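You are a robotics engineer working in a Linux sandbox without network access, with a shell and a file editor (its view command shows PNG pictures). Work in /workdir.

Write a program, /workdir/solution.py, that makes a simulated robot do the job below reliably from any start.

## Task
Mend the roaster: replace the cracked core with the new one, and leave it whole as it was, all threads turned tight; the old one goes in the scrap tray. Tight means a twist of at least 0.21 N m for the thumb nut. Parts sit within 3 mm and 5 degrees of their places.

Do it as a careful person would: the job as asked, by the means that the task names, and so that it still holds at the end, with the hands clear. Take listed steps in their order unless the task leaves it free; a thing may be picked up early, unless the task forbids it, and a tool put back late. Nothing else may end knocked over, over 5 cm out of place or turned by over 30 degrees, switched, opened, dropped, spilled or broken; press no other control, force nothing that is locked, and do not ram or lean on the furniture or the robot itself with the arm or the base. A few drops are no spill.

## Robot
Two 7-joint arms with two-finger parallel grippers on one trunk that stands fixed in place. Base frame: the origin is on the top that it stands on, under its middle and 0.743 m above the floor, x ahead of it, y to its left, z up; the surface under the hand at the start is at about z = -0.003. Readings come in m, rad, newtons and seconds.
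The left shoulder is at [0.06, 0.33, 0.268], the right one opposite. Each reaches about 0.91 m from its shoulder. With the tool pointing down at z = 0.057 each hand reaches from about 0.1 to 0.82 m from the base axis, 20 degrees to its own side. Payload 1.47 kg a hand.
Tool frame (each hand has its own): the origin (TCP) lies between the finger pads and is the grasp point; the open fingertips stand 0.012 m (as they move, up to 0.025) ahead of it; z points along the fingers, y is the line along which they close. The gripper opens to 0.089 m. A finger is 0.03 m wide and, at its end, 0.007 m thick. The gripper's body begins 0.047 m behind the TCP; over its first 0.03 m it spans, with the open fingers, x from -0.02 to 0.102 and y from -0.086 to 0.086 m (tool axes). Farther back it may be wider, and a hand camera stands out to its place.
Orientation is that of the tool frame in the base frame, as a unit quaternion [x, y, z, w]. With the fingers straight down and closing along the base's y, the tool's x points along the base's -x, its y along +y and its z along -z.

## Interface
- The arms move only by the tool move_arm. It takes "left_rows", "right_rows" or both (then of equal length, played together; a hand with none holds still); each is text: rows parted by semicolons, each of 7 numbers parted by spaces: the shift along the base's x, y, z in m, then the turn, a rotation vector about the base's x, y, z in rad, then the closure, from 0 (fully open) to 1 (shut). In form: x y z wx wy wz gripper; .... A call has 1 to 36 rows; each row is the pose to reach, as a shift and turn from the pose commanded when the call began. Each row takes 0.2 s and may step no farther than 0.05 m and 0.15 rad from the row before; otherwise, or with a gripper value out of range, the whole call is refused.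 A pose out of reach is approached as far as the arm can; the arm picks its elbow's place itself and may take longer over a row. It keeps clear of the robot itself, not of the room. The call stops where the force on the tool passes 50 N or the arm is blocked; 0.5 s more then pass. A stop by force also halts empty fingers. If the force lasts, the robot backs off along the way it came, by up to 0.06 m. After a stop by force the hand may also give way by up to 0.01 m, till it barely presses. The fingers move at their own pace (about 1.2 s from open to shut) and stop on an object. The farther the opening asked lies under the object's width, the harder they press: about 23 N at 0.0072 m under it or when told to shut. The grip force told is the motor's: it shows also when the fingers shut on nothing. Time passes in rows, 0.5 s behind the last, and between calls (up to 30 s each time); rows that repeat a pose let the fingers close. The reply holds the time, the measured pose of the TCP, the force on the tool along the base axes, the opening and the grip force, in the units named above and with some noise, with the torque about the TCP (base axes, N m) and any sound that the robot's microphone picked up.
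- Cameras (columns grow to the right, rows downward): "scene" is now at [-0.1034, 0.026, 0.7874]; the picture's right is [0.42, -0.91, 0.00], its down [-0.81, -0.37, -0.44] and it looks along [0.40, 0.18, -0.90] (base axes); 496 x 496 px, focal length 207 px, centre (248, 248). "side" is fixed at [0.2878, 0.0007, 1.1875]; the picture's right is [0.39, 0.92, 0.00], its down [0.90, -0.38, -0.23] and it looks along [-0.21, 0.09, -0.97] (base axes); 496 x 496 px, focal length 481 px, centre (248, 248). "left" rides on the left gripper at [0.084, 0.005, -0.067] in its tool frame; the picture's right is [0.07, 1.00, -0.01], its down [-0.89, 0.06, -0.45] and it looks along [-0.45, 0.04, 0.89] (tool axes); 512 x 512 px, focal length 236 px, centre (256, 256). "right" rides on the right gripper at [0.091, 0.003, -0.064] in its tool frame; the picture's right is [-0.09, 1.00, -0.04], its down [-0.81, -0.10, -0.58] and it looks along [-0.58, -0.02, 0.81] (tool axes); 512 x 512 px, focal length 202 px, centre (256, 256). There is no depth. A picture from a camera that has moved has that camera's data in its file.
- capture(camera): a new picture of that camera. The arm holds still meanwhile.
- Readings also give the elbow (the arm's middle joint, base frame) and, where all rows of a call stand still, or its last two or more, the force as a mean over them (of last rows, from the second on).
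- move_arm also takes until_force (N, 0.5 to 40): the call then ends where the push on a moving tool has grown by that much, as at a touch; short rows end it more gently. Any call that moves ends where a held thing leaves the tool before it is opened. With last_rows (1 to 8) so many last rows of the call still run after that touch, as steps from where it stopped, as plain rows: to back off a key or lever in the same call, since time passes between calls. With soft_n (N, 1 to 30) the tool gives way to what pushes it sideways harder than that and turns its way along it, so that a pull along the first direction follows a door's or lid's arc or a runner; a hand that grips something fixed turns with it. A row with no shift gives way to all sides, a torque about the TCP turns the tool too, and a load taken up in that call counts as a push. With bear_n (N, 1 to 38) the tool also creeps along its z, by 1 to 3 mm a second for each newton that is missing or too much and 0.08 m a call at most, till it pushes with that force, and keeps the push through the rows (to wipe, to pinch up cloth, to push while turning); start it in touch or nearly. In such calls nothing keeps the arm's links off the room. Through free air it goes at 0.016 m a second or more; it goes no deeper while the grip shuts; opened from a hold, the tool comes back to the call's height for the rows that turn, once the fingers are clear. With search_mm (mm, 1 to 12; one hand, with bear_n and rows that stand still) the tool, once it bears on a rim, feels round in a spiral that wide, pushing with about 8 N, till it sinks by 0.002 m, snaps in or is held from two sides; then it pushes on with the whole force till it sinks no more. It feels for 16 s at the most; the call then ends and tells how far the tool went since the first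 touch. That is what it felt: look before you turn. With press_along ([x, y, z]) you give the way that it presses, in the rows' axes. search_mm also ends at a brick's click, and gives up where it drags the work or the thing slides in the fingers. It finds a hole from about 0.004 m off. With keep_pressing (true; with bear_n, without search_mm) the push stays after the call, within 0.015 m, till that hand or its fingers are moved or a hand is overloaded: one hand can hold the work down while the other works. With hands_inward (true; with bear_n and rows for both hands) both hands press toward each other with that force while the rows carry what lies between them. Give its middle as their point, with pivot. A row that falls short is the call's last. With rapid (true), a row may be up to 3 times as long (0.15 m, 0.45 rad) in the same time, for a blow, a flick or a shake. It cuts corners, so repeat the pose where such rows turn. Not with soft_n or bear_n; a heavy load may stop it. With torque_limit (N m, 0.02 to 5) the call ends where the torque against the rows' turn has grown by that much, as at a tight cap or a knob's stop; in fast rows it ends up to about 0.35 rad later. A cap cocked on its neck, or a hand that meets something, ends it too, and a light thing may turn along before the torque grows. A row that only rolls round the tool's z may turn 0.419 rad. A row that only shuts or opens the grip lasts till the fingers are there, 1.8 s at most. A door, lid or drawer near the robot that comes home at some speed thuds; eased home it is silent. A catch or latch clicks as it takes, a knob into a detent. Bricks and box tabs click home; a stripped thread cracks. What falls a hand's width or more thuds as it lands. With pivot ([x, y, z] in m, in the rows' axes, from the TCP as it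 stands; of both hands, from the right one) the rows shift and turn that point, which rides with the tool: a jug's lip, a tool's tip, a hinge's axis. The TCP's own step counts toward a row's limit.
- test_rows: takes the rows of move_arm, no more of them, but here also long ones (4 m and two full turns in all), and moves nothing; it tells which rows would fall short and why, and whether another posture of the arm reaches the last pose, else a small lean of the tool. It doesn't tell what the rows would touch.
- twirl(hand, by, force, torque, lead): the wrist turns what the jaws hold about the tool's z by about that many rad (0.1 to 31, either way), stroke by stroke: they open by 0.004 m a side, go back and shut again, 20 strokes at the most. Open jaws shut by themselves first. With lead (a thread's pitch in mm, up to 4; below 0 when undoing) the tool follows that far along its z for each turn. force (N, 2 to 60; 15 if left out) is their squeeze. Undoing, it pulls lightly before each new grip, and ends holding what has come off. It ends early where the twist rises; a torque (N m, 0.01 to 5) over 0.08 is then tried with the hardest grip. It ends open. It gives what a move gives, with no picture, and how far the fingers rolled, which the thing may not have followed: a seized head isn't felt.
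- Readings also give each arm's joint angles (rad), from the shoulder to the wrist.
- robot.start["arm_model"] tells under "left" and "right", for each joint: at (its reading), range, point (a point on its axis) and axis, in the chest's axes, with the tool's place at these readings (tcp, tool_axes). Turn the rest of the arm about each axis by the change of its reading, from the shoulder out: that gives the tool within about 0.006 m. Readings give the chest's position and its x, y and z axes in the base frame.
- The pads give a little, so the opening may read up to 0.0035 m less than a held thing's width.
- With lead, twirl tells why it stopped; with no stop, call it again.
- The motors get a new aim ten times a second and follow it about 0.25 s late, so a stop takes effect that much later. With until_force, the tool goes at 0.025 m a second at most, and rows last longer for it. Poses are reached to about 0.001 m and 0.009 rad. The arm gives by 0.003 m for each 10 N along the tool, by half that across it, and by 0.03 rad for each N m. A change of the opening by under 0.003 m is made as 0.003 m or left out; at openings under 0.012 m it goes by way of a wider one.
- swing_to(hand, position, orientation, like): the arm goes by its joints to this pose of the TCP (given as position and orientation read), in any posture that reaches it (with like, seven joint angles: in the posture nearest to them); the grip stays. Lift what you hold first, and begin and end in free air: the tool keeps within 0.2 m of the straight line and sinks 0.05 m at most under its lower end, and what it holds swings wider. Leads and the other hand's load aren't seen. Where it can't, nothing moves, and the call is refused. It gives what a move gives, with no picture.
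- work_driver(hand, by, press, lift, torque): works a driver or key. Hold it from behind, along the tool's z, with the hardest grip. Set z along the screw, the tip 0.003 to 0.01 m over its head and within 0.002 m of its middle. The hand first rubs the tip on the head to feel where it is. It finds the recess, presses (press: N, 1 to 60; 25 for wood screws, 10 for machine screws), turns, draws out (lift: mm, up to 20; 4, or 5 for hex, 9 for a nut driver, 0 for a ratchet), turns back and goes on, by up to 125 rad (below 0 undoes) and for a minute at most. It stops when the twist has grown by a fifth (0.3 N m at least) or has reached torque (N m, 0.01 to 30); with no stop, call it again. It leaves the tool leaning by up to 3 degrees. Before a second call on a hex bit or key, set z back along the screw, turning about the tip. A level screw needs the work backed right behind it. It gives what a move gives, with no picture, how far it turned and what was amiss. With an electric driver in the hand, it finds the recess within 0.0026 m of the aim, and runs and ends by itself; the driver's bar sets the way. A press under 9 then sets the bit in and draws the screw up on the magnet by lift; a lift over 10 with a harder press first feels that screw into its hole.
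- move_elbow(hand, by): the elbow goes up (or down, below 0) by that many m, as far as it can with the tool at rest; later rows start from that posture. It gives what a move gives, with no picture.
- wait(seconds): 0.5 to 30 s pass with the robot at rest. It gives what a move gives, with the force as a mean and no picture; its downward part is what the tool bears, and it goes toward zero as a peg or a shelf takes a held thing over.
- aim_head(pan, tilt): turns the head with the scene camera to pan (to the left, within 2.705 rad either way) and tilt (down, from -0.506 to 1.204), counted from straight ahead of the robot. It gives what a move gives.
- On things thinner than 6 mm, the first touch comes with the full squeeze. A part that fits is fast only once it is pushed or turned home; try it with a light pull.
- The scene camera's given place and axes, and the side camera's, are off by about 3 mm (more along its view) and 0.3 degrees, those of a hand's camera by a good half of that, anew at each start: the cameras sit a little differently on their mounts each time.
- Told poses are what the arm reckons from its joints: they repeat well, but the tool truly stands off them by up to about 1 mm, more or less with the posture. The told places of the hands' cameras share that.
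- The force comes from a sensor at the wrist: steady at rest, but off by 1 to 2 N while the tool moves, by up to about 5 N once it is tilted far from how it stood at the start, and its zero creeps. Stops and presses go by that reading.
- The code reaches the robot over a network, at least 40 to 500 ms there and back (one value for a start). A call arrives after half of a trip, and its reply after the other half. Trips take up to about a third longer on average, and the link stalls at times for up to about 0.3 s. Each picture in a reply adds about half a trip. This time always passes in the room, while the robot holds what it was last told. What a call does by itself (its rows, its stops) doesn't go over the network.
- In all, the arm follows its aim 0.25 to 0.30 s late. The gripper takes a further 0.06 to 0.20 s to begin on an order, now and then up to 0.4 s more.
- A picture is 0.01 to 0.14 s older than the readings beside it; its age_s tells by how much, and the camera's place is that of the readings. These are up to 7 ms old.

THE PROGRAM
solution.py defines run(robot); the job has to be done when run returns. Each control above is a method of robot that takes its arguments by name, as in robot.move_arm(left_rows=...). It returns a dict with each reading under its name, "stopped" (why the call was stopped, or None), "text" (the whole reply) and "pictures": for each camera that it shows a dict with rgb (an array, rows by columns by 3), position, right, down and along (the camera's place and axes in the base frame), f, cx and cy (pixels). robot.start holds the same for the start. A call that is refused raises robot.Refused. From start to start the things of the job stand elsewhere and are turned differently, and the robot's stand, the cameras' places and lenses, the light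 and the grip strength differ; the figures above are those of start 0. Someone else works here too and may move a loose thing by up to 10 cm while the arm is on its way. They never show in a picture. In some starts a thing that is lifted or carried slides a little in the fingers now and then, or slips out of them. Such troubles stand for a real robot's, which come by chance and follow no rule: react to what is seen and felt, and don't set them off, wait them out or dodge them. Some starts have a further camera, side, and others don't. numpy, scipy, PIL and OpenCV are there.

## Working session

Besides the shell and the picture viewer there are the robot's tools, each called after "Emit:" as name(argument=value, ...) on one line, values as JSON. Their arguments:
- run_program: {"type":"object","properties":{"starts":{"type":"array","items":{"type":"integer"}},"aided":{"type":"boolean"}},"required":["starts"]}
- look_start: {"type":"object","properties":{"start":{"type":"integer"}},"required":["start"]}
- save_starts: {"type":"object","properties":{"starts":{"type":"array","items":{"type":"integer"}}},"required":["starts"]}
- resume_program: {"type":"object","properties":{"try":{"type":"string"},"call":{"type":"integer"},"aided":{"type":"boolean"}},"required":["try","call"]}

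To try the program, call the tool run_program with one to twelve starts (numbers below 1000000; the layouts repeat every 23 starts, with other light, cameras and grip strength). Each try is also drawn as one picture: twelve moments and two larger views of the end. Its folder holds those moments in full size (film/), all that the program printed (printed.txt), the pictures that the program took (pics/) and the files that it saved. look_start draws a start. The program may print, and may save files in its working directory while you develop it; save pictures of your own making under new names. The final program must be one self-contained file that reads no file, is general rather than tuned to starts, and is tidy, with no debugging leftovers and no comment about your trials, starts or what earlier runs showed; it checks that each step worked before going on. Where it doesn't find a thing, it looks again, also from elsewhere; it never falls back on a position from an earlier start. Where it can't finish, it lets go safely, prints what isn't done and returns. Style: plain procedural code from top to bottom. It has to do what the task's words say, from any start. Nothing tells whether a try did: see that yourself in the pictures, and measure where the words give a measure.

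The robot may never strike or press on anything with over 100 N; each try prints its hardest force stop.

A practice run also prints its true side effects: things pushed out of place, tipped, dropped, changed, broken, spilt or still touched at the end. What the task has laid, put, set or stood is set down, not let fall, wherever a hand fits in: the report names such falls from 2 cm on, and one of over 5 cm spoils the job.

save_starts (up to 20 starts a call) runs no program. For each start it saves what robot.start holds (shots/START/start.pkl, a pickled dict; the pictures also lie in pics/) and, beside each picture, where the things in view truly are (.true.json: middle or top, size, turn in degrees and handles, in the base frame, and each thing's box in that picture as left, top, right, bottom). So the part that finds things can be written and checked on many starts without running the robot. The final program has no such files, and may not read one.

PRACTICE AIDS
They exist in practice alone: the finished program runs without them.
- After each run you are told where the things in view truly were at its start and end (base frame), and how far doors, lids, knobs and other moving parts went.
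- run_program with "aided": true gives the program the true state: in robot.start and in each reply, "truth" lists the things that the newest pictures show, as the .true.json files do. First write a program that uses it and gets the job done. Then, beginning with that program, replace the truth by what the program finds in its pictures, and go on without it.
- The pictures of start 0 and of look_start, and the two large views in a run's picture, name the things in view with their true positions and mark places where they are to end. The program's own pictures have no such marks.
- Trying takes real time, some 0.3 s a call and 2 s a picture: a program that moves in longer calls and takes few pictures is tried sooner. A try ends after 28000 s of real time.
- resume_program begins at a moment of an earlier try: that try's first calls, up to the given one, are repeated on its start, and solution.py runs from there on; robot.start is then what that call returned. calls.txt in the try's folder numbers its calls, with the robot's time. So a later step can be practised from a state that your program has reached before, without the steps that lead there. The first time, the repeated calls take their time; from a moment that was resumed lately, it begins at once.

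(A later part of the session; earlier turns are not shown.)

```bash
cd /workdir && wc -l src/*.py && cat src/10_model.py src/20_motion.py
```

```text
  243 src/10_model.py
  346 src/20_motion.py
  109 src/30_pictures.py
  191 src/35_parts.py
  272 src/36_fitting.py
  144 src/40_room.py
  238 src/50_looking.py
  356 src/60_handling.py
  145 src/70_nuts.py
  120 src/80_job.py
 2164 total
"""Mend the roaster: strip it, scrap the cracked core, fit the new one, rebuild it."""

import cv2
import numpy as np
from scipy import ndimage
from scipy.sparse.csgraph import dijkstra
from scipy.spatial.distance import cdist
from scipy.spatial.transform import Rotation

STATE = {}   # the robot, the table and the roaster's measures
ARMS = {}    # for each hand: its aim, readings, camera and load
THINGS = {}  # for each part of the roaster: where it is
SHAPES = {}  # for each other thing in the room: the blocks that stand for it


# ---------------------------------------------------------------- geometry

UP = np.array([0.0, 0.0, 1.0])


def about(vector):
    """The rotation matrix of a rotation vector."""
    return Rotation.from_rotvec(vector).as_matrix()


def turn_between(first, second):
    """The rotation vector that takes the first axes to the second."""
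    return Rotation.from_matrix(second @ np.swapaxes(first, -1, -2)).as_rotvec()


def pointing_down(yaw, lean=0.0):
    """Tool axes with the fingers down and the camera toward yaw.

    A lean tips the hand about its closing line, the wrist toward the camera.
    """
    return about(UP * yaw) @ about([0.0, lean, 0.0]) @ np.diag([1.0, -1.0, -1.0])


def heading(angle):
    return np.array([np.cos(angle), np.sin(angle), 0.0])


def bearing(vector):
    return np.arctan2(vector[1], vector[0])


def wrapped(angle, period=2 * np.pi):
    return (angle + period / 2) % period - period / 2


def at_height(point, z):
    return np.array([point[0], point[1], z])


def apart(first, second):
    """The level distance between two points."""
    return np.hypot(first[0] - second[0], first[1] - second[1])


# --------------------------------------------------------------- arm model

SIDE = {"left": 1.0, "right": -1.0}
OTHER = {"left": "right", "right": "left"}
FULL_GAP = 0.0887
FLANGE_TO_TCP = 0.1498
JOINT_STEPS = np.array([[0, 0, 0], [0, 0, 0], [0, 0, 0.293], [0.0525, 0, 0],
                        [-0.0775, 0, 0.3425], [0, 0, 0], [-0.076, 0, 0.097]])
JOINT_WEIGHTS = np.array([1.0, 1.2, 0.8, 0.8, 0.4, 0.4, 0.3])
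# Balls (link, x, y, z, radius) round the right arm; the left is its mirror image.
LINK_BALLS = np.array([
    [0, 0, 0, -0.24, 0.064], [0, -0.06, 0, -0.235, 0.03], [0, 0, 0, -0.18, 0.054],
    [0, 0, 0, -0.12, 0.05], [1, 0, 0, -0.06, 0.051], [1, 0, 0, 0, 0.053],
    [2, 0, 0.04, 0, 0.053], [2, 0, 0.072, 0, 0.055], [2, 0, 0.075, 0.06, 0.05],
    [2, 0, 0.07, 0.115, 0.052], [2, 0, 0.03, 0.115, 0.05], [2, 0, 0, 0.105, 0.048],
    [2, 0, 0, 0.16, 0.047], [3, 0, 0, -0.085, 0.047], [3, 0.01, 0.01, -0.04, 0.048],
    [3, 0.0525, 0.025, 0, 0.052], [3, 0.0525, -0.02, 0, 0.048], [4, 0, -0.063, 0, 0.053],
    [4, -0.038, -0.063, 0.042, 0.048], [4, -0.0775, -0.063, 0.085, 0.051],
    [4, -0.0775, 0, 0.09, 0.046], [4, -0.0775, 0, 0.145, 0.044], [5, 0, 0, -0.145, 0.044],
    [5, 0, -0.025, -0.105, 0.038], [5, 0, -0.062, -0.055, 0.034], [5, 0, -0.05, 0, 0.048],
    [6, 0, 0.015, 0, 0.048], [6, -0.04, 0.01, 0.012, 0.044], [6, -0.076, 0, 0.015, 0.045],
    [6, -0.076, 0, 0.065, 0.04]])
# Where the balls of each section begin; the hand's follow the links'.
UPPER_ARM, FOREARM, WRIST, BERTH, BODY, FINGERS = 6, 14, 23, 30, 32, 39
SELF_MARGIN, SWING_MARGIN = 0.008, 0.02
MAST_BALLS = np.array([[-0.01 - 0.145 * t, 0, 0.13 + 0.55 * t, 0.022]
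                       for t in np.linspace(0, 1, 18)] + [[-0.135, 0, 0.8, 0.08]])


def chain(hand, joints):
    """Axes and origins of the eight links and the tool, for rows of joint angles."""
    joints = np.atleast_2d(joints)
    axes = np.empty((len(joints), 9, 3, 3))
    origins = np.empty((len(joints), 9, 3))
    axes[:, 0], origins[:, 0] = np.eye(3), ARMS[hand]["shoulder"]
    for i in range(7):
        origins[:, i + 1] = origins[:, i] + axes[:, i] @ JOINT_STEPS[i]
        a, b, sign = (2, 0, 1.0) if i % 2 else (0, 1, -SIDE[hand])
        cos, sin = np.cos(joints[:, i, None]), np.sin(sign * joints[:, i, None])
        axes[:, i + 1] = axes[:, i]
        axes[:, i + 1, :, a] = cos * axes[:, i, :, a] + sin * axes[:, i, :, b]
        axes[:, i + 1, :, b] = cos * axes[:, i, :, b] - sin * axes[:, i, :, a]
    axes[:, 8] = axes[:, 7] * [-1, -1, 1]
    origins[:, 8] = origins[:, 7] + FLANGE_TO_TCP * axes[:, 7, :, 2]
    return axes, origins


def solve_joints(hand, joints, position, tool, steps):
    """Bring each row of joint angles to a pose by the least motion; also gives the miss."""
    joints = np.atleast_2d(joints)
    for step in range(steps + 1):
        axes, origins = chain(hand, joints)
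        miss = np.c_[position - origins[:, 8], turn_between(axes[:, 8], tool)]
        if step == steps:
            break
        spins = -SIDE[hand] * axes[:, 1:8, :, 2]
        spins[:, 1::2] = axes[:, 2:8:2, :, 1]
        effects = np.concatenate([np.cross(spins, origins[:, 8:] - origins[:, 1:8]), spins], 2)
        normal = effects.transpose(0, 2, 1) @ effects + 1e-4 * np.eye(6)
        change = (effects @ np.linalg.solve(normal, miss[..., None]))[..., 0]
        change /= np.maximum(1.0, 2.0 * np.abs(change).max(1, keepdims=True))
        joints = np.clip(joints + change, *ARMS[hand]["range"])
    return joints, np.linalg.norm(miss, axis=1)


def levelled(hand, joints):
    """Much the same postures, with the fingers down and the upper arm not quite upright."""
    joints = np.array(joints)
    joints[:, 1] = np.copysign(np.maximum(np.abs(joints[:, 1]), 0.09), joints[:, 1])
    down = -chain(hand, joints)[0][:, 4, 2]
    joints[:, 4] = -SIDE[hand] * np.arctan2(down[:, 1], down[:, 0])
    joints[:, 5] = np.arccos(np.clip(down[:, 2], -1, 1))
    return joints


def is_easy(joints):
    """Which postures are well away from the wrist's singularity and from a flipped shoulder."""
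    return ((np.abs(joints[..., 2]) < 1.8) & (np.abs(joints[..., 4]) < 1.4)
            & (np.abs(joints[..., 5] - 1.15) < 0.9))


def random_postures(hand, count):
    low = [-2.95, -1.6, -1.8, 0.9, 0, 0, -2.9]
    high = [2.95, 1.3, 1.8, 3.05, 0, 0, 2.9]
    postures = levelled(hand, STATE["dice"].uniform(low, high, (count, 7)))
    return postures[is_easy(postures)]


def tip_reach(gap):
    """How far the fingertips stand ahead of the TCP at an opening."""
    return np.sqrt(0.055 ** 2 - (gap / 2 - 0.0089) ** 2) - 0.030


def hand_balls(hand, gap):
    """Balls (x, y, z, radius) round the hand, in tool axes.

    The first two are the berth that the robot keeps from itself; then come
    the camera and the body, and last the fingers.
    """
    y, z = gap / 2, tip_reach(gap)
    camera = ARMS[hand]["eye"] + [0.004, 0.0, -0.008]
    middle = [[0, 0, -0.09, 0.066], [*camera, 0.035],
              [*camera, 0.02], [0.065, 0, -0.095, 0.016], [0, 0, -0.128, 0.042]]
    side = np.array([[0, 0.024, -0.088, 0.034], [0, y / 2 + 0.043, -0.07, 0.022],
                     [0, y + 0.02, z - 0.06, 0.018], [0, y + 0.002, z - 0.03, 0.015],
                     [0.009, y + 0.003, z - 0.006, 0.006], [-0.009, y + 0.003, z - 0.006, 0.006]])
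    return np.vstack([middle, np.c_[side, side * [1, -1, 1, 1]].reshape(-1, 4)])


def arm_balls(hand, joints=None, outfit=None):
    """Centres and radii of the balls round an arm; the outfit is its hand and load."""
    joints = ARMS[hand]["joints"] if joints is None else joints
    outfit = outfit_of(hand) if outfit is None else outfit
    balls = np.vstack([LINK_BALLS * [1, 1, -SIDE[hand], 1, 1],
                       np.c_[np.full(len(outfit), 8), outfit]])
    links = balls[:, 0].astype(int)
    axes, origins = chain(hand, joints)
    centres = origins[:, links] + np.einsum("nkij,kj->nki", axes[:, links], balls[:, 1:4])
    return centres, balls[:, 4]


def outfit_of(hand):
    balls = [hand_balls(hand, ARMS[hand]["gap"])]
    for name in parts_that_are(hand):
        load = STATE["scale"] * np.array(kind_of(name)["balls"])
        balls.append(np.c_[THINGS[name]["place"] + load[:, :3] @ THINGS[name]["axes"].T, load[:, 3]])
    return np.vstack(balls)


def block(centre, top, radius=0.0, length=0.0, width=0.0, yaw=0.0, foot=-1.0):
    """An upright box, grown by a radius; with no length or width it is a cylinder."""
    return [centre[0], centre[1], yaw, length / 2, width / 2, radius, foot, top]


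def block_distances(points, blocks):
    """The distance from each point to each block."""
    x, y, yaw, half_length, half_width, radius, foot, top = np.array(blocks, np.float32).T
    points = points.astype(np.float32)[..., None]
    dx, dy, z = points[..., 0, :] - x, points[..., 1, :] - y, points[..., 2, :]
    along = np.abs(dx * np.cos(yaw) + dy * np.sin(yaw)) - half_length
    across = np.abs(dy * np.cos(yaw) - dx * np.sin(yaw)) - half_width
    level = corner_distance(along, across) - radius
    return corner_distance(level, np.maximum(foot - z, z - top))


def corner_distance(first, second):
    outside = np.sqrt(np.maximum(first, 0) ** 2 + np.maximum(second, 0) ** 2)
    return outside + np.minimum(np.maximum(first, second), 0)


def ball_distances(centres, radii, others, other_radii):
    """For each posture, the least gap between its balls and some other balls."""
    gaps = (cdist(centres.reshape(-1, 3), others) - other_radii).min(1)
    return (gaps.reshape(centres.shape[:2]) - radii).min(1)


def obstacles(skip=()):
    standing = {name: thing["blocks"] for name, thing in THINGS.items() if thing["where"] not in ARMS}
    return [b for name, blocks in {**SHAPES, **standing}.items() if name not in skip for b in blocks]


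def slack(hand, joints, outfit, skip=(), alone=False):
    """For each posture, the room to spare beyond the safety margins, in m.

    The fingers and their load may touch the things named in skip; alone
    leaves out the moving links of the other arm.
    """
    joints = np.atleast_2d(joints)
    centres, radii = arm_balls(hand, joints, outfit)
    gaps = []
    for part, left_out, margin in ((slice(UPPER_ARM, BERTH), (), 0.01), (slice(BODY, FINGERS), (), 0.003),
                                   (slice(FINGERS, None), skip, 0.003)):
        nearest = np.minimum(block_distances(centres[:, part], obstacles(left_out)).min(2),
                             clutter_distances(centres[:, part]))
        gaps.append((nearest - radii[part]).min(1) - margin)
    others, other_radii = arm_balls(OTHER[hand])
    fixed = np.vstack([np.c_[others[0], other_radii][:UPPER_ARM if alone else None], MAST_BALLS])
    gaps.append(ball_distances(centres[:, UPPER_ARM:], radii[UPPER_ARM:], fixed[:, :3], fixed[:, 3])
                - SELF_MARGIN)
    own = np.linalg.norm(centres[:, WRIST:, None] - centres[:, None, :FOREARM], axis=3)
    gaps.append((own - radii[WRIST:, None] - radii[:FOREARM]).min((1, 2)) - SELF_MARGIN)
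    low, high = ARMS[hand]["range"]
    gaps.append(0.15 * (np.minimum(joints - low, high - joints).min(1) - 0.08))
    return np.min(gaps, axis=0)


# ------------------------------------------------------------------ motion

class Setback(Exception):
    """A step did not work out."""


def take_in(reply):
    """Keep the readings of a reply."""
    for hand, arm in ARMS.items():
        if hand + "_position" in reply:
            arm.update(position=np.array(reply[hand + "_position"]),
                       tool=Rotation.from_quat(reply[hand + "_orientation"]).as_matrix(),
                       joints=np.array(reply[hand + "_joint angles"]),
                       gap=reply[hand + "_finger_gap"], squeeze=reply[hand + "_grip_force"],
                       force=np.array(reply.get(hand + "_mean force", reply[hand + "_wrist_force"])),
                       moment=np.array(reply[hand + "_moment"]))
    return reply


def call(control, **arguments):
    try:
        return take_in(getattr(STATE["robot"], control)(**arguments))
    except STATE["robot"].Refused as refusal:
        raise Setback(f"{control} was refused: {refusal}") from None


def grips(hand):
    """Whether the opening and the squeeze are those of a hold on what the hand went for."""
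    arm = ARMS[hand]
    return arm["squeeze"] > 8 and abs(arm["gap"] - arm["width"]) < 0.006


def checked(hand, reply):
    """A reply, provided that it tells of no stop but one asked for and of no lost load."""
    if reply["stopped"] and "asked" not in reply["stopped"]:
        raise Setback(f"the {hand} arm was {reply['stopped']}")
    for name in parts_that_are(hand):
        if not grips(hand):
            raise Setback(f"the {name} has left the {hand} hand")
    return reply


def note_aim(hand, position, tool):
    """Keep the pose that rows start from: the one last asked for, unless the arm did not get there."""
    arm = ARMS[hand]
    there = (np.linalg.norm(position - arm["position"]) < 0.004
             and np.linalg.norm(turn_between(tool, arm["tool"])) < 0.025)
    arm["aim"], arm["aimed tool"] = (position, tool) if there else (arm["position"], arm["tool"])


def closure_for(gap):
    return float(np.clip(1 - gap / FULL_GAP, 0, 1))


def play(hand, rows, **options):
    """Run rows of shift, turn and closure with one hand."""
    arm, last = ARMS[hand], np.array(rows[-1])
    text = "; ".join(" ".join(f"{value:.5f}" for value in row) for row in rows)
    reply = call("move_arm", **{hand + "_rows": text}, **options)
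    arm["closure"], shift = last[6], last[:3]
    if not reply["stopped"]:
        note_aim(hand, arm["aim"] + shift, about(last[3:6]) @ arm["aimed tool"])
    elif "row's line" in reply["stopped"]:
        done = (arm["position"] - arm["aim"]) @ shift / (shift @ shift + 1e-12)
        note_aim(hand, arm["aim"] + done * shift, arm["aimed tool"])
    else:
        note_aim(hand, arm["position"], arm["tool"])
    return checked(hand, reply)


def move(hand, position=None, tool=None, gap=None, step=0.04, rest=0, **options):
    """Go straight to a pose; rest is the number of still rows at the end."""
    arm = ARMS[hand]
    shift = np.zeros(3) if position is None else position - arm["aim"]
    turn = np.zeros(3) if tool is None else turn_between(arm["aimed tool"], tool)
    closure = arm["closure"] if gap is None else closure_for(gap)
    count = max(np.linalg.norm(shift) / step, np.linalg.norm(turn) / 0.14)
    count = int(np.clip(np.ceil(count), 1, 36 - rest))
    shares = np.r_[np.arange(1, count + 1) / count, np.ones(rest)]
    return play(hand, [[*(shift * s), *(turn * s), closure] for s in shares], **options)


def rise(hand, distance, step=0.02, **options):
    return move(hand, ARMS[hand]["aim"] + UP * distance, step=step, **options)


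def lower(hand, distance, step=0.0015):
    """Go down by a distance at most; True where something is felt, twice over, on the way."""
    bottom = ARMS[hand]["position"][2] - distance
    for _ in range(3):
        height = ARMS[hand]["aim"][2]
        if not rise(hand, bottom - height, step, until_force=3.0)["stopped"]:
            return False
        if ARMS[hand]["position"][2] > height - 0.001:
            break
    return True


def seed_postures(hand, positions, tools):
    """For each pose, a random posture that nearly reaches it."""
    pool = random_postures(hand, 6000)
    axes, origins = chain(hand, pool)
    have, want = origins[:, 8] - ARMS[hand]["shoulder"], positions - ARMS[hand]["shoulder"]
    misfit = cdist(np.c_[np.hypot(*want.T[:2]), want[:, 2]], np.c_[np.hypot(*have.T[:2]), have[:, 2]])
    nearest = np.argpartition(misfit, 60, axis=1)
    pick = nearest[np.arange(len(want)), STATE["dice"].integers(60, size=len(want))]
    swivel = bearing(want.T) - bearing(have[pick].T)
    roll = bearing(tools[:, :, 0].T) - bearing(axes[pick, 8, :, 0].T) - swivel
    seeds = pool[pick]
    seeds[:, 0] = wrapped(seeds[:, 0] - SIDE[hand] * swivel)
    seeds[:, 6] = wrapped(seeds[:, 6] + SIDE[hand] * roll)
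    return seeds


def follow(hand, joints, positions, tools):
    """The postures that rows pass through, from each start along its list of poses."""
    sweep, worst = [], 0.0
    for k in range(positions.shape[1]):
        before = max(k - 1, 0)
        shift = positions[:, k] - positions[:, before]
        turn = turn_between(tools[:, before], tools[:, k])
        count = int(max(np.abs(shift).max() / 0.045, np.abs(turn).max() / 0.35)) + 1
        for share in np.arange(1, count + 1) / count:
            joints, miss = solve_joints(hand, joints, positions[:, before] + share * shift,
                                        about(share * turn) @ tools[:, before], 3 if k else 7)
            sweep.append(joints)
            worst = np.maximum(worst, miss)
    return np.stack(sweep, 1), worst < 0.002


def joint_distance(first, second):
    return np.linalg.norm(np.subtract(second, first) * JOINT_WEIGHTS, axis=-1)


def best_plan(hand, ways, outfit, skip=(), costs=0.0, ample=0.025, tries=400):
    """The best of several ways (lists of poses), with a posture that keeps it clear.

    Gives None where none is clear.
    """
    index = np.resize(np.arange(len(ways)), max(tries, 4 * len(ways)))
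    positions = np.array([[pose[0] for pose in way] for way in ways])[index]
    tools = np.array([[pose[1] for pose in way] for way in ways])[index]
    seeds = seed_postures(hand, positions[:, 0], tools[:, 0])
    seeds[:len(ways)] = ARMS[hand]["joints"]
    sweeps, reached = follow(hand, seeds, positions, tools)
    room = np.where(reached & is_easy(sweeps[:, 0]), ample, -1.0)
    for k in range(sweeps.shape[1]):
        open_ = np.flatnonzero(room > 0)
        if len(open_) == 0:
            return None
        room[open_] = np.minimum(room[open_], slack(hand, sweeps[open_, k], outfit, skip, alone=True))
    journey = joint_distance(ARMS[hand]["joints"], sweeps[:, 0])
    writhing = np.abs(np.diff(sweeps[:, :, :6], axis=1)).max(2).sum(1)
    twisting = (sweeps[:, 0, [2, 4]] ** 2).sum(1) + 2 * (np.abs(sweeps[:, 0, 1]) < 0.07)
    score = (room - 0.003 * journey - 0.002 * writhing - 0.001 * twisting
             - np.broadcast_to(costs, len(ways))[index])
    for dead_end in ARMS[hand]["dead ends"]:
        score -= 0.02 * (joint_distance(dead_end, sweeps[:, 0]) < 0.8)
    best = np.where(room > 0, score, -np.inf).argmax()
    if room[best] <= 0:
        return None
    return {"hand": hand, "index": index[best], "way": ways[index[best]], "sweep": sweeps[best],
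            "room": room[best], "score": score[best], "outfit": outfit, "skip": skip}


def path_through(stops):
    """Postures close together along the swings from each stop to the next."""
    return np.vstack([np.linspace(first, second, int(joint_distance(first, second) / 0.035) + 3)
                      for first, second in zip(stops, stops[1:])])


def is_gentle(hand, first, second):
    """Whether a swing keeps the tool near its straight line, and a load upright."""
    axes, origins = chain(hand, np.linspace(first, second, 9))
    tcp, lean = origins[:, 8], np.arccos(np.clip(-axes[:, 8, 2, 2], -1, 1))
    return (tcp[:, 2].min() > min(tcp[0, 2], tcp[-1, 2]) - 0.035
            and cdist(tcp, np.linspace(tcp[0], tcp[-1], 12)).min(1).max() < 0.15
            and lean.max() < max(lean[0], lean[-1]) + (0.15 if parts_that_are(hand) else 0.4))


def legs(hand, first, second):
    """The stops of the fewest gentle swings from one posture to another, or None."""
    for count in range(1, 5):
        stops = np.linspace(first, second, count + 1)
        stops[1:-1] = levelled(hand, stops[1:-1])
        if is_easy(stops[1:-1]).all() and all(is_gentle(hand, *ends) for ends in zip(stops, stops[1:])):
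            return stops
    return None


def swing_is_clear(hand, first, second, outfit, alone):
    """Whether the way from one posture to another keeps its distance from everything."""
    stops = legs(hand, first, second)
    if stops is None:
        return False
    path = path_through(stops)
    steps = np.arange(len(path))
    for some in (np.r_[steps[::5], -1], steps):
        room = slack(hand, path[some], outfit, alone=alone)
        eased = np.minimum(room[0] + 0.002 * steps, room[-1] + 0.002 * steps[::-1]) - 0.004
        wanted = np.clip(min(room[0], room[-1]) - 0.002, 0.008, SWING_MARGIN)
        if (room < np.minimum(eased, wanted)[some]).any():
            return False
    return True


def grow(hand, tree, target, allowed):
    """Add a step toward a posture to a tree of routes; gives the new route, if any."""
    route = tree[joint_distance([route[-1] for route in tree], target).argmin()]
    distance = joint_distance(route[-1], target)
    if distance > 0.7:
        target = levelled(hand, [route[-1] + (target - route[-1]) * 0.55 / distance])[0]
    if allowed(route[-1], target):
        tree.append(route + [target])
        return tree[-1]
    return None


def find_route(hand, goal, alone, patience=1200):
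    """The stops on the way to a posture: by way of lifts, or else by two random trees that meet."""
    outfit, dice, ends = outfit_of(hand), STATE["dice"], np.array([ARMS[hand]["joints"], goal])
    least = np.clip(slack(hand, ends, outfit, alone=alone).min(), 0.008, SWING_MARGIN)

    def clear(first, second):
        return swing_is_clear(hand, first, second, outfit, alone)

    def allowed(first, second):
        return (is_easy(second) and slack(hand, second, outfit, alone=alone)[0] >= least
                and clear(first, second))

    axes, origins = chain(hand, ends)
    lifts = np.outer([0.04, 0.08, 0.13, 0.19, 0.26], UP)
    trees = [[[end]] + [[end, up] for up in solve_joints(hand, [end] * 5, tcp + lifts, tool, 6)[0]
                        if allowed(end, up)]
             for end, tcp, tool in zip(ends, origins[:, 8], axes[:, 8])]
    pairs = sorted(((out, back[::-1]) for out in trees[0] for back in trees[1]),
                   key=lambda pair: route_length(pair[0] + pair[1]))
    routes = next(([out + home] for out, home in pairs if clear(out[-1], home[0])), [])
    for turn in range(0 if routes else patience):
        own, other = trees[turn % 2], trees[1 - turn % 2]
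        target = own[dice.integers(len(own))][-1] + dice.uniform(0.15, 0.9) * dice.normal(size=7)
        out = back = grow(hand, own, levelled(hand, [target])[0], allowed)
        for _ in range(12):
            back = back and grow(hand, other, out[-1], allowed)
            if back and back[-1] is out[-1]:
                routes.append(shortened((out + back[-2::-1])[::1 - 2 * (turn % 2)], clear))
                break
        if routes and len(routes) + turn / 100 > 6:
            break
    if not routes:
        return None
    best = min(routes, key=route_length)
    return [ends[0]] + [stop for pair in zip(best, best[1:]) for stop in legs(hand, *pair)[1:]]


def shortened(stops, clear):
    """A route without the stops that can be passed by."""
    route, here = [stops[0]], 0
    while here < len(stops) - 1:
        here = next(k for k in range(len(stops) - 1, here, -1)
                    if k == here + 1 or clear(stops[here], stops[k]))
        route.append(stops[here])
    return route


def route_length(stops):
    return (0.3 + joint_distance(stops[:-1], stops[1:])).sum()


def swing_along(hand, stops):
    """Swing through some postures; False where the arm strays from them."""
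    for joints in stops:
        axes, origins = chain(hand, joints)
        orientation = Rotation.from_matrix(axes[0, 8]).as_quat()
        reply = call("swing_to", hand=hand, position=origins[0, 8].round(5).tolist(),
                     orientation=orientation.round(6).tolist(), like=joints.round(4).tolist())
        note_aim(hand, origins[0, 8], axes[0, 8])
        checked(hand, reply)
        if np.abs(ARMS[hand]["joints"] - joints).max() > 0.14:
            return False
    return True


def make_way(hand, postures, outfit):
    """Take the other arm out of the space that this one needs; False where it is still in it."""
    other = OTHER[hand]
    centres, radii = arm_balls(hand, postures, outfit)
    needed = (centres[:, UPPER_ARM:].reshape(-1, 3), np.tile(radii[UPPER_ARM:], len(postures)))

    def distances(joints):
        own, own_radii = arm_balls(other, joints)
        return np.concatenate([ball_distances(own[k:k + 40, UPPER_ARM:], own_radii[UPPER_ARM:], *needed)
                               for k in range(0, len(own), 40)])

    now = ARMS[other]["joints"]
    present = distances(now)[0]
    if present > 0.045:
        return True
    near = levelled(other, now + STATE["dice"].normal(size=(400, 7)) * 0.5)
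    rests = np.vstack([near[is_easy(near)], random_postures(other, 800)])
    rests[:, 6] = np.clip(now[6], -2.7, 2.7)
    room = slack(other, rests, outfit_of(other))
    usable = (room > 0.004) & (chain(other, rests)[1][:, 8, 2] > 0.22)
    rests, room = rests[usable], room[usable]
    gaps = distances(np.vstack([rests, now]))[:-1]
    score = (np.minimum(gaps, 0.07) + 0.2 * np.minimum(gaps, 0.15) + np.minimum(room, 0.025)
             - 0.012 * joint_distance(now, rests))
    score[gaps < present + 0.008] = -np.inf
    for patience in (100, 100, 300, 300, 1200):
        if score.max(initial=-np.inf) == -np.inf:
            break
        rest = rests[score.argmax()]
        route = find_route(other, rest, False, patience)
        if route and swing_along(other, route[1:]):
            break
        score -= 0.03 * (joint_distance(rests, rest) < 0.8) * (route is None)
    return distances(ARMS[other]["joints"])[0] >= SELF_MARGIN


def travel(plan):
    """Swing to the beginning of a plan, with the other arm out of the way; False where there is no route."""
    hand, sweep = plan["hand"], plan["sweep"]
    outfit = np.vstack([outfit_of(hand), plan["outfit"]])
    for _ in range(6):
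        route = find_route(hand, sweep[0], alone=True)
        if route and not make_way(hand, np.vstack([path_through(route)[::4], sweep]), outfit):
            route = make_way(hand, sweep, outfit) and find_route(hand, sweep[0], alone=False)
        if not route:
            break
        if swing_along(hand, route[1:]) or still_clear(plan):
            return True
    ARMS[hand]["dead ends"].append(sweep[0])
    return False


def still_clear(plan):
    """Whether the hand is at a plan's beginning, in a posture that serves as well."""
    hand = plan["hand"]
    positions, tools = (np.array([part]) for part in zip(*plan["way"]))
    if np.linalg.norm(positions[0, 0] - ARMS[hand]["position"]) > 0.005:
        return False
    sweeps, reached = follow(hand, ARMS[hand]["joints"], positions, tools)
    room = slack(hand, sweeps[0], plan["outfit"], plan["skip"]).min()
    return reached[0] and room > plan["room"] / 2
```

```bash
cd /workdir && cat src/60_handling.py
```

```text
# ---------------------------------------------------------------- handling

FACET = np.pi / 6
# The ways to take a part, best first: the hand's lean and, on a thread, its stroke.
NUT_STYLES = [(0.0, 10 * FACET), (0.0, 8 * FACET), (0.0, 6 * FACET), (0.0, 4 * FACET),
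              (0.22, 4 * FACET), (0.42, 4 * FACET), (0.48, 2 * FACET)]
PLAIN_STYLES = [(0.0, 0.0), (0.25, 0.0), (0.45, 0.0)]
# Where a part is tried round its seat, in units of its play.
FEELING_ROUND = [(0, 0), (1, 0), (-1, 0), (0.5, 0.9), (-0.5, -0.9), (-0.5, 0.9), (0.5, -0.9),
                 (2, 0), (-2, 0)]


def has_fallen_over(name):
    return THINGS[name]["where"] == "loose" and is_round([name]) and tilt_of(name) > 0.6


def nominal_hold(name, lean, end):
    """A part's pose in the tool's frame when it is taken with a lean, from one end."""
    kind, tool = kind_of(name), pointing_down(end, lean)
    if has_fallen_over(name):
        above, width, depth = STATE["scale"] * np.array(fallen_kind_of(name)["rescue"])
        (place, axes), slant = pose_of(name), lean + tilt_of(name)
        height = place[2] + above * axes[2, 2] - on_part(name, hull_of(name))[:, 2].min()
        depth = min(depth, (height - 0.002 - 0.012 * abs(np.sin(slant))) / np.cos(slant))
        return UP * (tip_reach(width) - depth) - UP * above @ tool, tool.T
    aside, above = STATE["scale"] * np.array(kind["grip"])
    tips = np.array([0.02 * lean, 0.0, tip_reach(STATE["scale"] * kind["width"])])
    spot = UP * (above + (0.015 - tips[0]) * np.sin(lean)) - aside * heading(end)
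    return tips - spot @ tool, tool.T


def jaws_for(name):
    """How wide a part is where it is taken, and how wide the fingers come."""
    kind = fallen_kind_of(name)
    if THINGS[name]["where"] in ARMS:
        width = ARMS[THINGS[name]["where"]]["width"]
    else:
        width = STATE["scale"] * (kind["rescue"][1] if has_fallen_over(name) else kind["width"])
    return width, kind["opening"] if width < kind["opening"] else FULL_GAP


def hold_of(name):
    return THINGS[name]["place"], THINGS[name]["axes"]


def hold_on_edge(name, lean):
    """A hold that stands a slanting part on its lowest point, with the hand at a lean."""
    (place, axes), tool = hold_of(name), pointing_down(0.0, lean)
    hull = place + STATE["scale"] * hull_of(name) @ axes.T
    return hull[(hull @ tool[2]).argmin()], tool.T


def hand_pose(hold, place, axes):
    """The tool's pose that has a held part at a place."""
    tool = axes @ hold[1].T
    return place - tool @ hold[0], tool


def parking_spots(name, hands):
    """Some bare places for a part within reach of the hands, each with its drawback."""
    berth = kind_of(name)["berth"]
    room = np.minimum(depth_in(STATE["bare"]) + 0.015, STATE["clutter"])
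    room = np.minimum(room, block_distances(grid_at(-0.4), obstacles(("table", name))).min(2))
    score = np.minimum(room - berth, 0.0) * 4 + np.minimum(room - berth, 0.03)
    score -= 0.1 * np.abs(apart(GRID.T, pose_of("base")[0]).T - 0.15 - berth)
    for hand in ARMS:
        reach = apart(GRID.T, ARMS[hand]["shoulder"]).T
        score -= np.maximum(0.18 - reach, 0) + (hand in hands) * np.maximum(np.abs(reach - 0.43) - 0.18, 0)
    score[room < 0.75 * berth] = -np.inf
    spots = []
    while len(spots) < 6 and score.max() > -np.inf:
        cell = np.unravel_index(score.argmax(), score.shape)
        spots.append((at_height(GRID[cell], STATE["table"]), -0.3 * score[cell]))
        score[apart(GRID.T, GRID[cell]).T < 0.07] = -np.inf
    return spots


def choices_at(hand, name, where):
    """The poses open to a part at a place, with their drawbacks; and what the fingers may touch."""
    turns = about(np.outer(YAWS, UP))
    if where == "seated":
        spots, skip = [(seat_of(name), 0.0)], parts_that_are("seated")
        if name == "yoke":
            turns = [pose_of(name if name in skip else "base")[1]]
        elif "core" in name:
            clear_of_rods = np.add.outer([0, np.pi], [-0.8, -0.5, -0.25, 0.25, 0.5, 0.8])
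            turns = about(np.outer(clear_of_rods, UP)) @ pose_of("base")[1]
    elif where == "loose":
        spots, skip = [(pose_of(name)[0], 0.0)], ["table", name]
        if apart(middle_of(name), pose_of("base")[0]) < 0.09:
            skip += [other for other in parts_that_are("seated") if "rod" not in other]
        if tilt_of(name) > 3.0:
            turns = turns @ pose_of(name)[1]
        elif not is_round([name]) or tilt_of(name) > 0.1:
            turns = [pose_of(name)[1]]
    elif where == "tray":
        spots, skip = [(STATE["tray"], 0.0)], ["table", "tray"]
    else:
        spots = parking_spots(name, [hand] if where == "aside" else list(ARMS))
        turns, skip = turns[::2], ["table", name]
    return [(spot, axes, cost) for spot, cost in spots for axes in turns
            if 0.12 < apart(spot, ARMS[hand]["shoulder"]) < 0.8], skip


def plan_at(hand, name, hold, where, stroke=0.0):
    """A plan to take a part where it is, or to put it: seated, in the tray, aside or midway."""
    (choices, skip), rise = choices_at(hand, name, where), 0.09
    if where == "seated":
        rise = max(0.06, on_part("base", UP * 0.205)[2] - seat_of(name)[2])
    turns = about(np.outer(np.linspace(0, stroke, 5 if stroke and where == "seated" else 1), UP))
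    ways = [[hand_pose(hold, spot + UP * rise, axes)]
            + [hand_pose(hold, spot, turn @ axes) for turn in turns] for spot, axes, _ in choices]
    costs = np.array([choice[2] for choice in choices])
    plan = ways and best_plan(hand, ways, hand_balls(hand, jaws_for(name)[1]), skip, costs)
    if not plan:
        return None
    spot, axes, _ = choices[plan["index"]]
    return {**plan, "hold": hold, "spot": spot, "axes": axes, "rise": rise, "stroke": stroke,
            "where": where}


def plans_at(name, where, way=1):
    """For the best style that serves at a place, the plans of each hand, best first."""
    styles = NUT_STYLES if "nut" in name and where == "seated" else PLAIN_STYLES
    ends = [0.0] if is_round([name]) else [0.0, np.pi]
    if has_fallen_over(name):
        styles, ends = [(slant - tilt_of(name), 0.0) for slant in (0.42, 0.22, 0.0, -0.3)], [np.pi]
    for lean, stroke in styles:
        plans = [plan_at(hand, name, nominal_hold(name, lean, end), where, way * stroke)
                 for hand in ARMS for end in ends]
        if any(plans):
            return sorted(filter(None, plans), key=lambda plan: -plan["score"])
    raise Setback(f"no hand can get at the {name}")


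def choose_grip(name, goal):
    """A plan to take a part so that it can go to its goal, or else midway between the arms."""
    here = THINGS[name]["where"]
    if tilt_of(name) > 0.1:
        return plans_at(name, here)[0], "midway"
    if goal == "seated":
        for ending in plans_at(name, goal, -1):
            plan = plan_at(ending["hand"], name, ending["hold"], here, -ending["stroke"])
            if plan:
                return plan, goal
        return plans_at(name, here)[0], "midway"
    plans = plans_at(name, here)
    for plan in plans:
        if plan_at(plan["hand"], name, plan["hold"], goal):
            return plan, goal
    return plans[0], "midway"


def reach_for(name, plan):
    """Put the open fingers round a part; False where it has turned out to be elsewhere."""
    hand, kind, views = plan["hand"], kind_of(name), []
    ARMS[hand]["width"], opening = jaws_for(name)
    if abs(ARMS[hand]["gap"] - opening) > 0.003:
        move(hand, gap=opening)
    if not travel(plan):
        raise Setback(f"the {hand} arm finds no clear route to the {name}")
    over = STATE["scale"] * (kind["solids"][-1][-1] - kind["grip"][1]) + 0.014
    over += 0.025 * has_fallen_over(name)
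    for _ in range(2):
        views.append(look(hand))
        if not recheck_part(name, views):
            return False
        place, axes = pose_of(name)
        if is_round([name]):
            axes = about(np.cross(plan["axes"][:, 2], axes[:, 2])) @ plan["axes"]
            set_pose(name, place, axes)
        if np.linalg.norm(turn_between(plan["axes"], axes)) > 0.2:
            return False
        move(hand, *hand_pose(plan["hold"], place + UP * over, axes))
    depth = hand_pose(plan["hold"], place, axes)[0][2]
    if lower(hand, ARMS[hand]["position"][2] - depth, 0.004):
        if ARMS[hand]["position"][2] > depth + 0.004:
            raise Setback(f"the fingers met something above the {name}")
        rise(hand, 0.001)
    return True


def close_on(name, hand):
    arm = ARMS[hand]
    arm["idle force"], arm["idle moment"] = arm["force"], arm["moment"]
    move(hand, gap=0.0)
    if not grips(hand):
        raise Setback(f"the fingers did not close on the {name}")


def pick(name, goal):
    """Take a part up, if it is still where it was seen, and note where the hand can bring it."""
    plan, errand = choose_grip(name, goal)
    hand = plan["hand"]
    if not reach_for(name, plan):
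        return
    close_on(name, hand)
    gently = kind_of(name)["entry"] + 0.004 if plan["where"] == "seated" else 0.006
    if plan["where"] == "seated" and plan["stroke"]:
        unscrew(name, plan)
    set_pose(name, *pose_of(name), hand)
    THINGS[name]["place"][1] = 0.0
    ARMS[hand].update(errand=errand, stroke=-plan["stroke"], hold=plan["hold"])
    start = ARMS[hand]["aim"]
    if rise(hand, gently, 0.003, until_force=9.0)["stopped"]:
        move(hand, start, step=0.003, until_force=12.0)
        let_go(name, plan["where"])
        raise Setback(f"the {name} is caught")
    rise(hand, plan["rise"] - gently)


def let_go(name, where):
    hand, opening = THINGS[name]["where"], jaws_for(name)[1]
    set_pose(name, *pose_of(name), where)
    move(hand, gap=opening)
    rise(hand, 0.065)


def set_down(name, plan):
    """Stand a held part on the table or in the tray; True where it is then seen there."""
    hand, spot = plan["hand"], plan["spot"]
    view = look(hand)
    if not recheck_neighbours(spot, view):
        return False
    if plan["where"] == "tray":
        if not spot_tray(view):
            seek("scrap tray", lambda views: any(map(spot_tray, views)), nearness(spot))
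            return False
        if apart(STATE["tray"], spot) > 0.02:
            return False
    known = recheck_hold(name, view)
    hold = plan["hold"] if "on edge" in plan else hold_of(name)
    if np.linalg.norm(turn_between(hold[1], plan["hold"][1])) > 0.1:
        return False
    position, tool = hand_pose(hold, spot, plan["axes"])
    move(hand, at_height(position, ARMS[hand]["aim"][2]), tool)
    touched = (lower(hand, ARMS[hand]["position"][2] - position[2] - 0.005, 0.005)
               or lower(hand, 0.012 if known else 0.04))
    if not touched or ARMS[hand]["position"][2] > position[2] + 0.02:
        STATE["bare"] &= apart(GRID.T, spot).T > 0.04
        raise Setback(f"the {name} did not come down where it should")
    set_pose(name, at_height(pose_of(name)[0], spot[2]), plan["axes"])
    let_go(name, "loose")
    if "on edge" in plan:
        lose(name)
        return False
    return recheck_part(name, [look(hand)])


def insert(name, plan, proud):
    """Line a held part up with its seat and lower it in, feeling round where it rests on a rim."""
    hand, kind = plan["hand"], kind_of(name)
    views, entry = [], STATE["scale"] * kind["entry"]

    def line_up(offset=0.0):
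        place = at_height(seat_of(name) + offset, pose_of(name)[0][2])
        axes = plan["axes"] if is_round([name]) else pose_of("base")[1]
        move(hand, *hand_pose(hold_of(name), place, axes))

    def check_hold():
        views.append(look(hand))
        if not (recheck_hold(name, views[-1]) and holds_well(name)):
            raise Setback(f"the {name} has slid in the fingers")

    for next_height in (entry + 0.022, entry + 0.004):
        check_hold()
        if not recheck_roaster(views):
            withdraw(hand)
            return False
        support = [PARTS[name][2]]
        fit(support, views, level_spread(support, 0.0007, 0.01), least=0.6)
        line_up()
        if lower(hand, height_of(name) - next_height, 0.005):
            raise Setback(f"the {name} met something above its seat")
    for x, y in FEELING_ROUND:
        line_up(plan["axes"] @ [x, y, 0] * kind["play"])
        touched = lower(hand, height_of(name) + 0.004)
        if touched and height_of(name) >= proud:
            check_hold()
        if touched and height_of(name) < proud:
            return True
        rise(hand, 0.003)
    raise Setback(f"the {name} does not go into its seat")


def holds_well(name):
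    """Whether a part still sits in the fingers much as it was taken."""
    (place, axes), taken = hold_of(name), ARMS[THINGS[name]["where"]]["hold"]
    if "nut" in name and abs(place[0] - taken[0][0]) > 0.0015:
        return False
    return np.linalg.norm(turn_between(axes, taken[1])) < 0.1


def sits_right(name, views, proud=0.0):
    """Whether pictures show a part in its seat, or so much above it."""
    rest = [other for other in parts_that_are("seated") if other != name]
    fit(rest, views, level_spread(rest, 0.001, 0.01, 0.001))
    if fit([name], views, level_spread([name], 0.0015, 0.01, 0.002)) < 0.55:
        lose(name)
        return False
    miss = pose_of(name)[0] - seat_of(name)
    return np.linalg.norm(miss - UP * np.clip(miss[2], 0.0, proud)) < 0.003


def refit(name, plan):
    """Put a held part in its seat, and see that it is there."""
    hand = plan["hand"]
    if not insert(name, plan, STATE["scale"] * THREAD_START + 0.0013 if plan["stroke"] else 0.002):
        return False
    place, axes = pose_of(name)
    set_pose(name, place, about(UP * bearing(axes[:, 0])))
    if plan["stroke"]:
        run_down(name, plan)
        set_pose(name, *pose_of(name), hand)
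    let_go(name, "seated")
    if not sits_right(name, [look(hand)], 0.002 if plan["stroke"] else 0.0):
        raise Setback(f"the {name} does not sit right")
    return True


def deliver(name, goal):
    """Take a held part where its hand can bring it; True where it is then at its goal."""
    hand = THINGS[name]["where"]
    arm = ARMS[hand]
    plan = (plan_at(hand, name, hold_of(name), arm["errand"], arm["stroke"])
            or plan_at(hand, name, hold_of(name), "midway"))
    for lean in (-1.25, -1.1, -0.95, -0.8, 0.0):
        if plan is None:
            plan = plan_at(hand, name, hold_on_edge(name, lean), "midway")
            plan = plan and {**plan, "on edge": True}
    if plan is None:
        raise Setback(f"there is no place to put the {name}")
    if not travel(plan):
        raise Setback(f"the {hand} arm finds no clear route with the {name}")
    done = refit(name, plan) if plan["where"] == "seated" else set_down(name, plan)
    return done and goal in (plan["where"], "aside")


def withdraw(hand):
    """Bring a hand up clear of everything, open unless it carries a part."""
    arm = ARMS[hand]
    for _ in range(8):
        for name in parts_that_are(hand):
            if not grips(hand):
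                lose(name)
        try:
            if not parts_that_are(hand) and arm["closure"] > 0.9:
                move(hand, gap=arm["gap"] + 0.014)
            centres, radii = arm_balls(hand)
            if (block_distances(centres[0], obstacles(["walls"])).min(1) - radii)[BODY:].min() > 0.015:
                return
            rise(hand, 0.03, 0.005, until_force=9.0)
        except Setback as setback:
            print(f"While drawing back, {setback}.")
```

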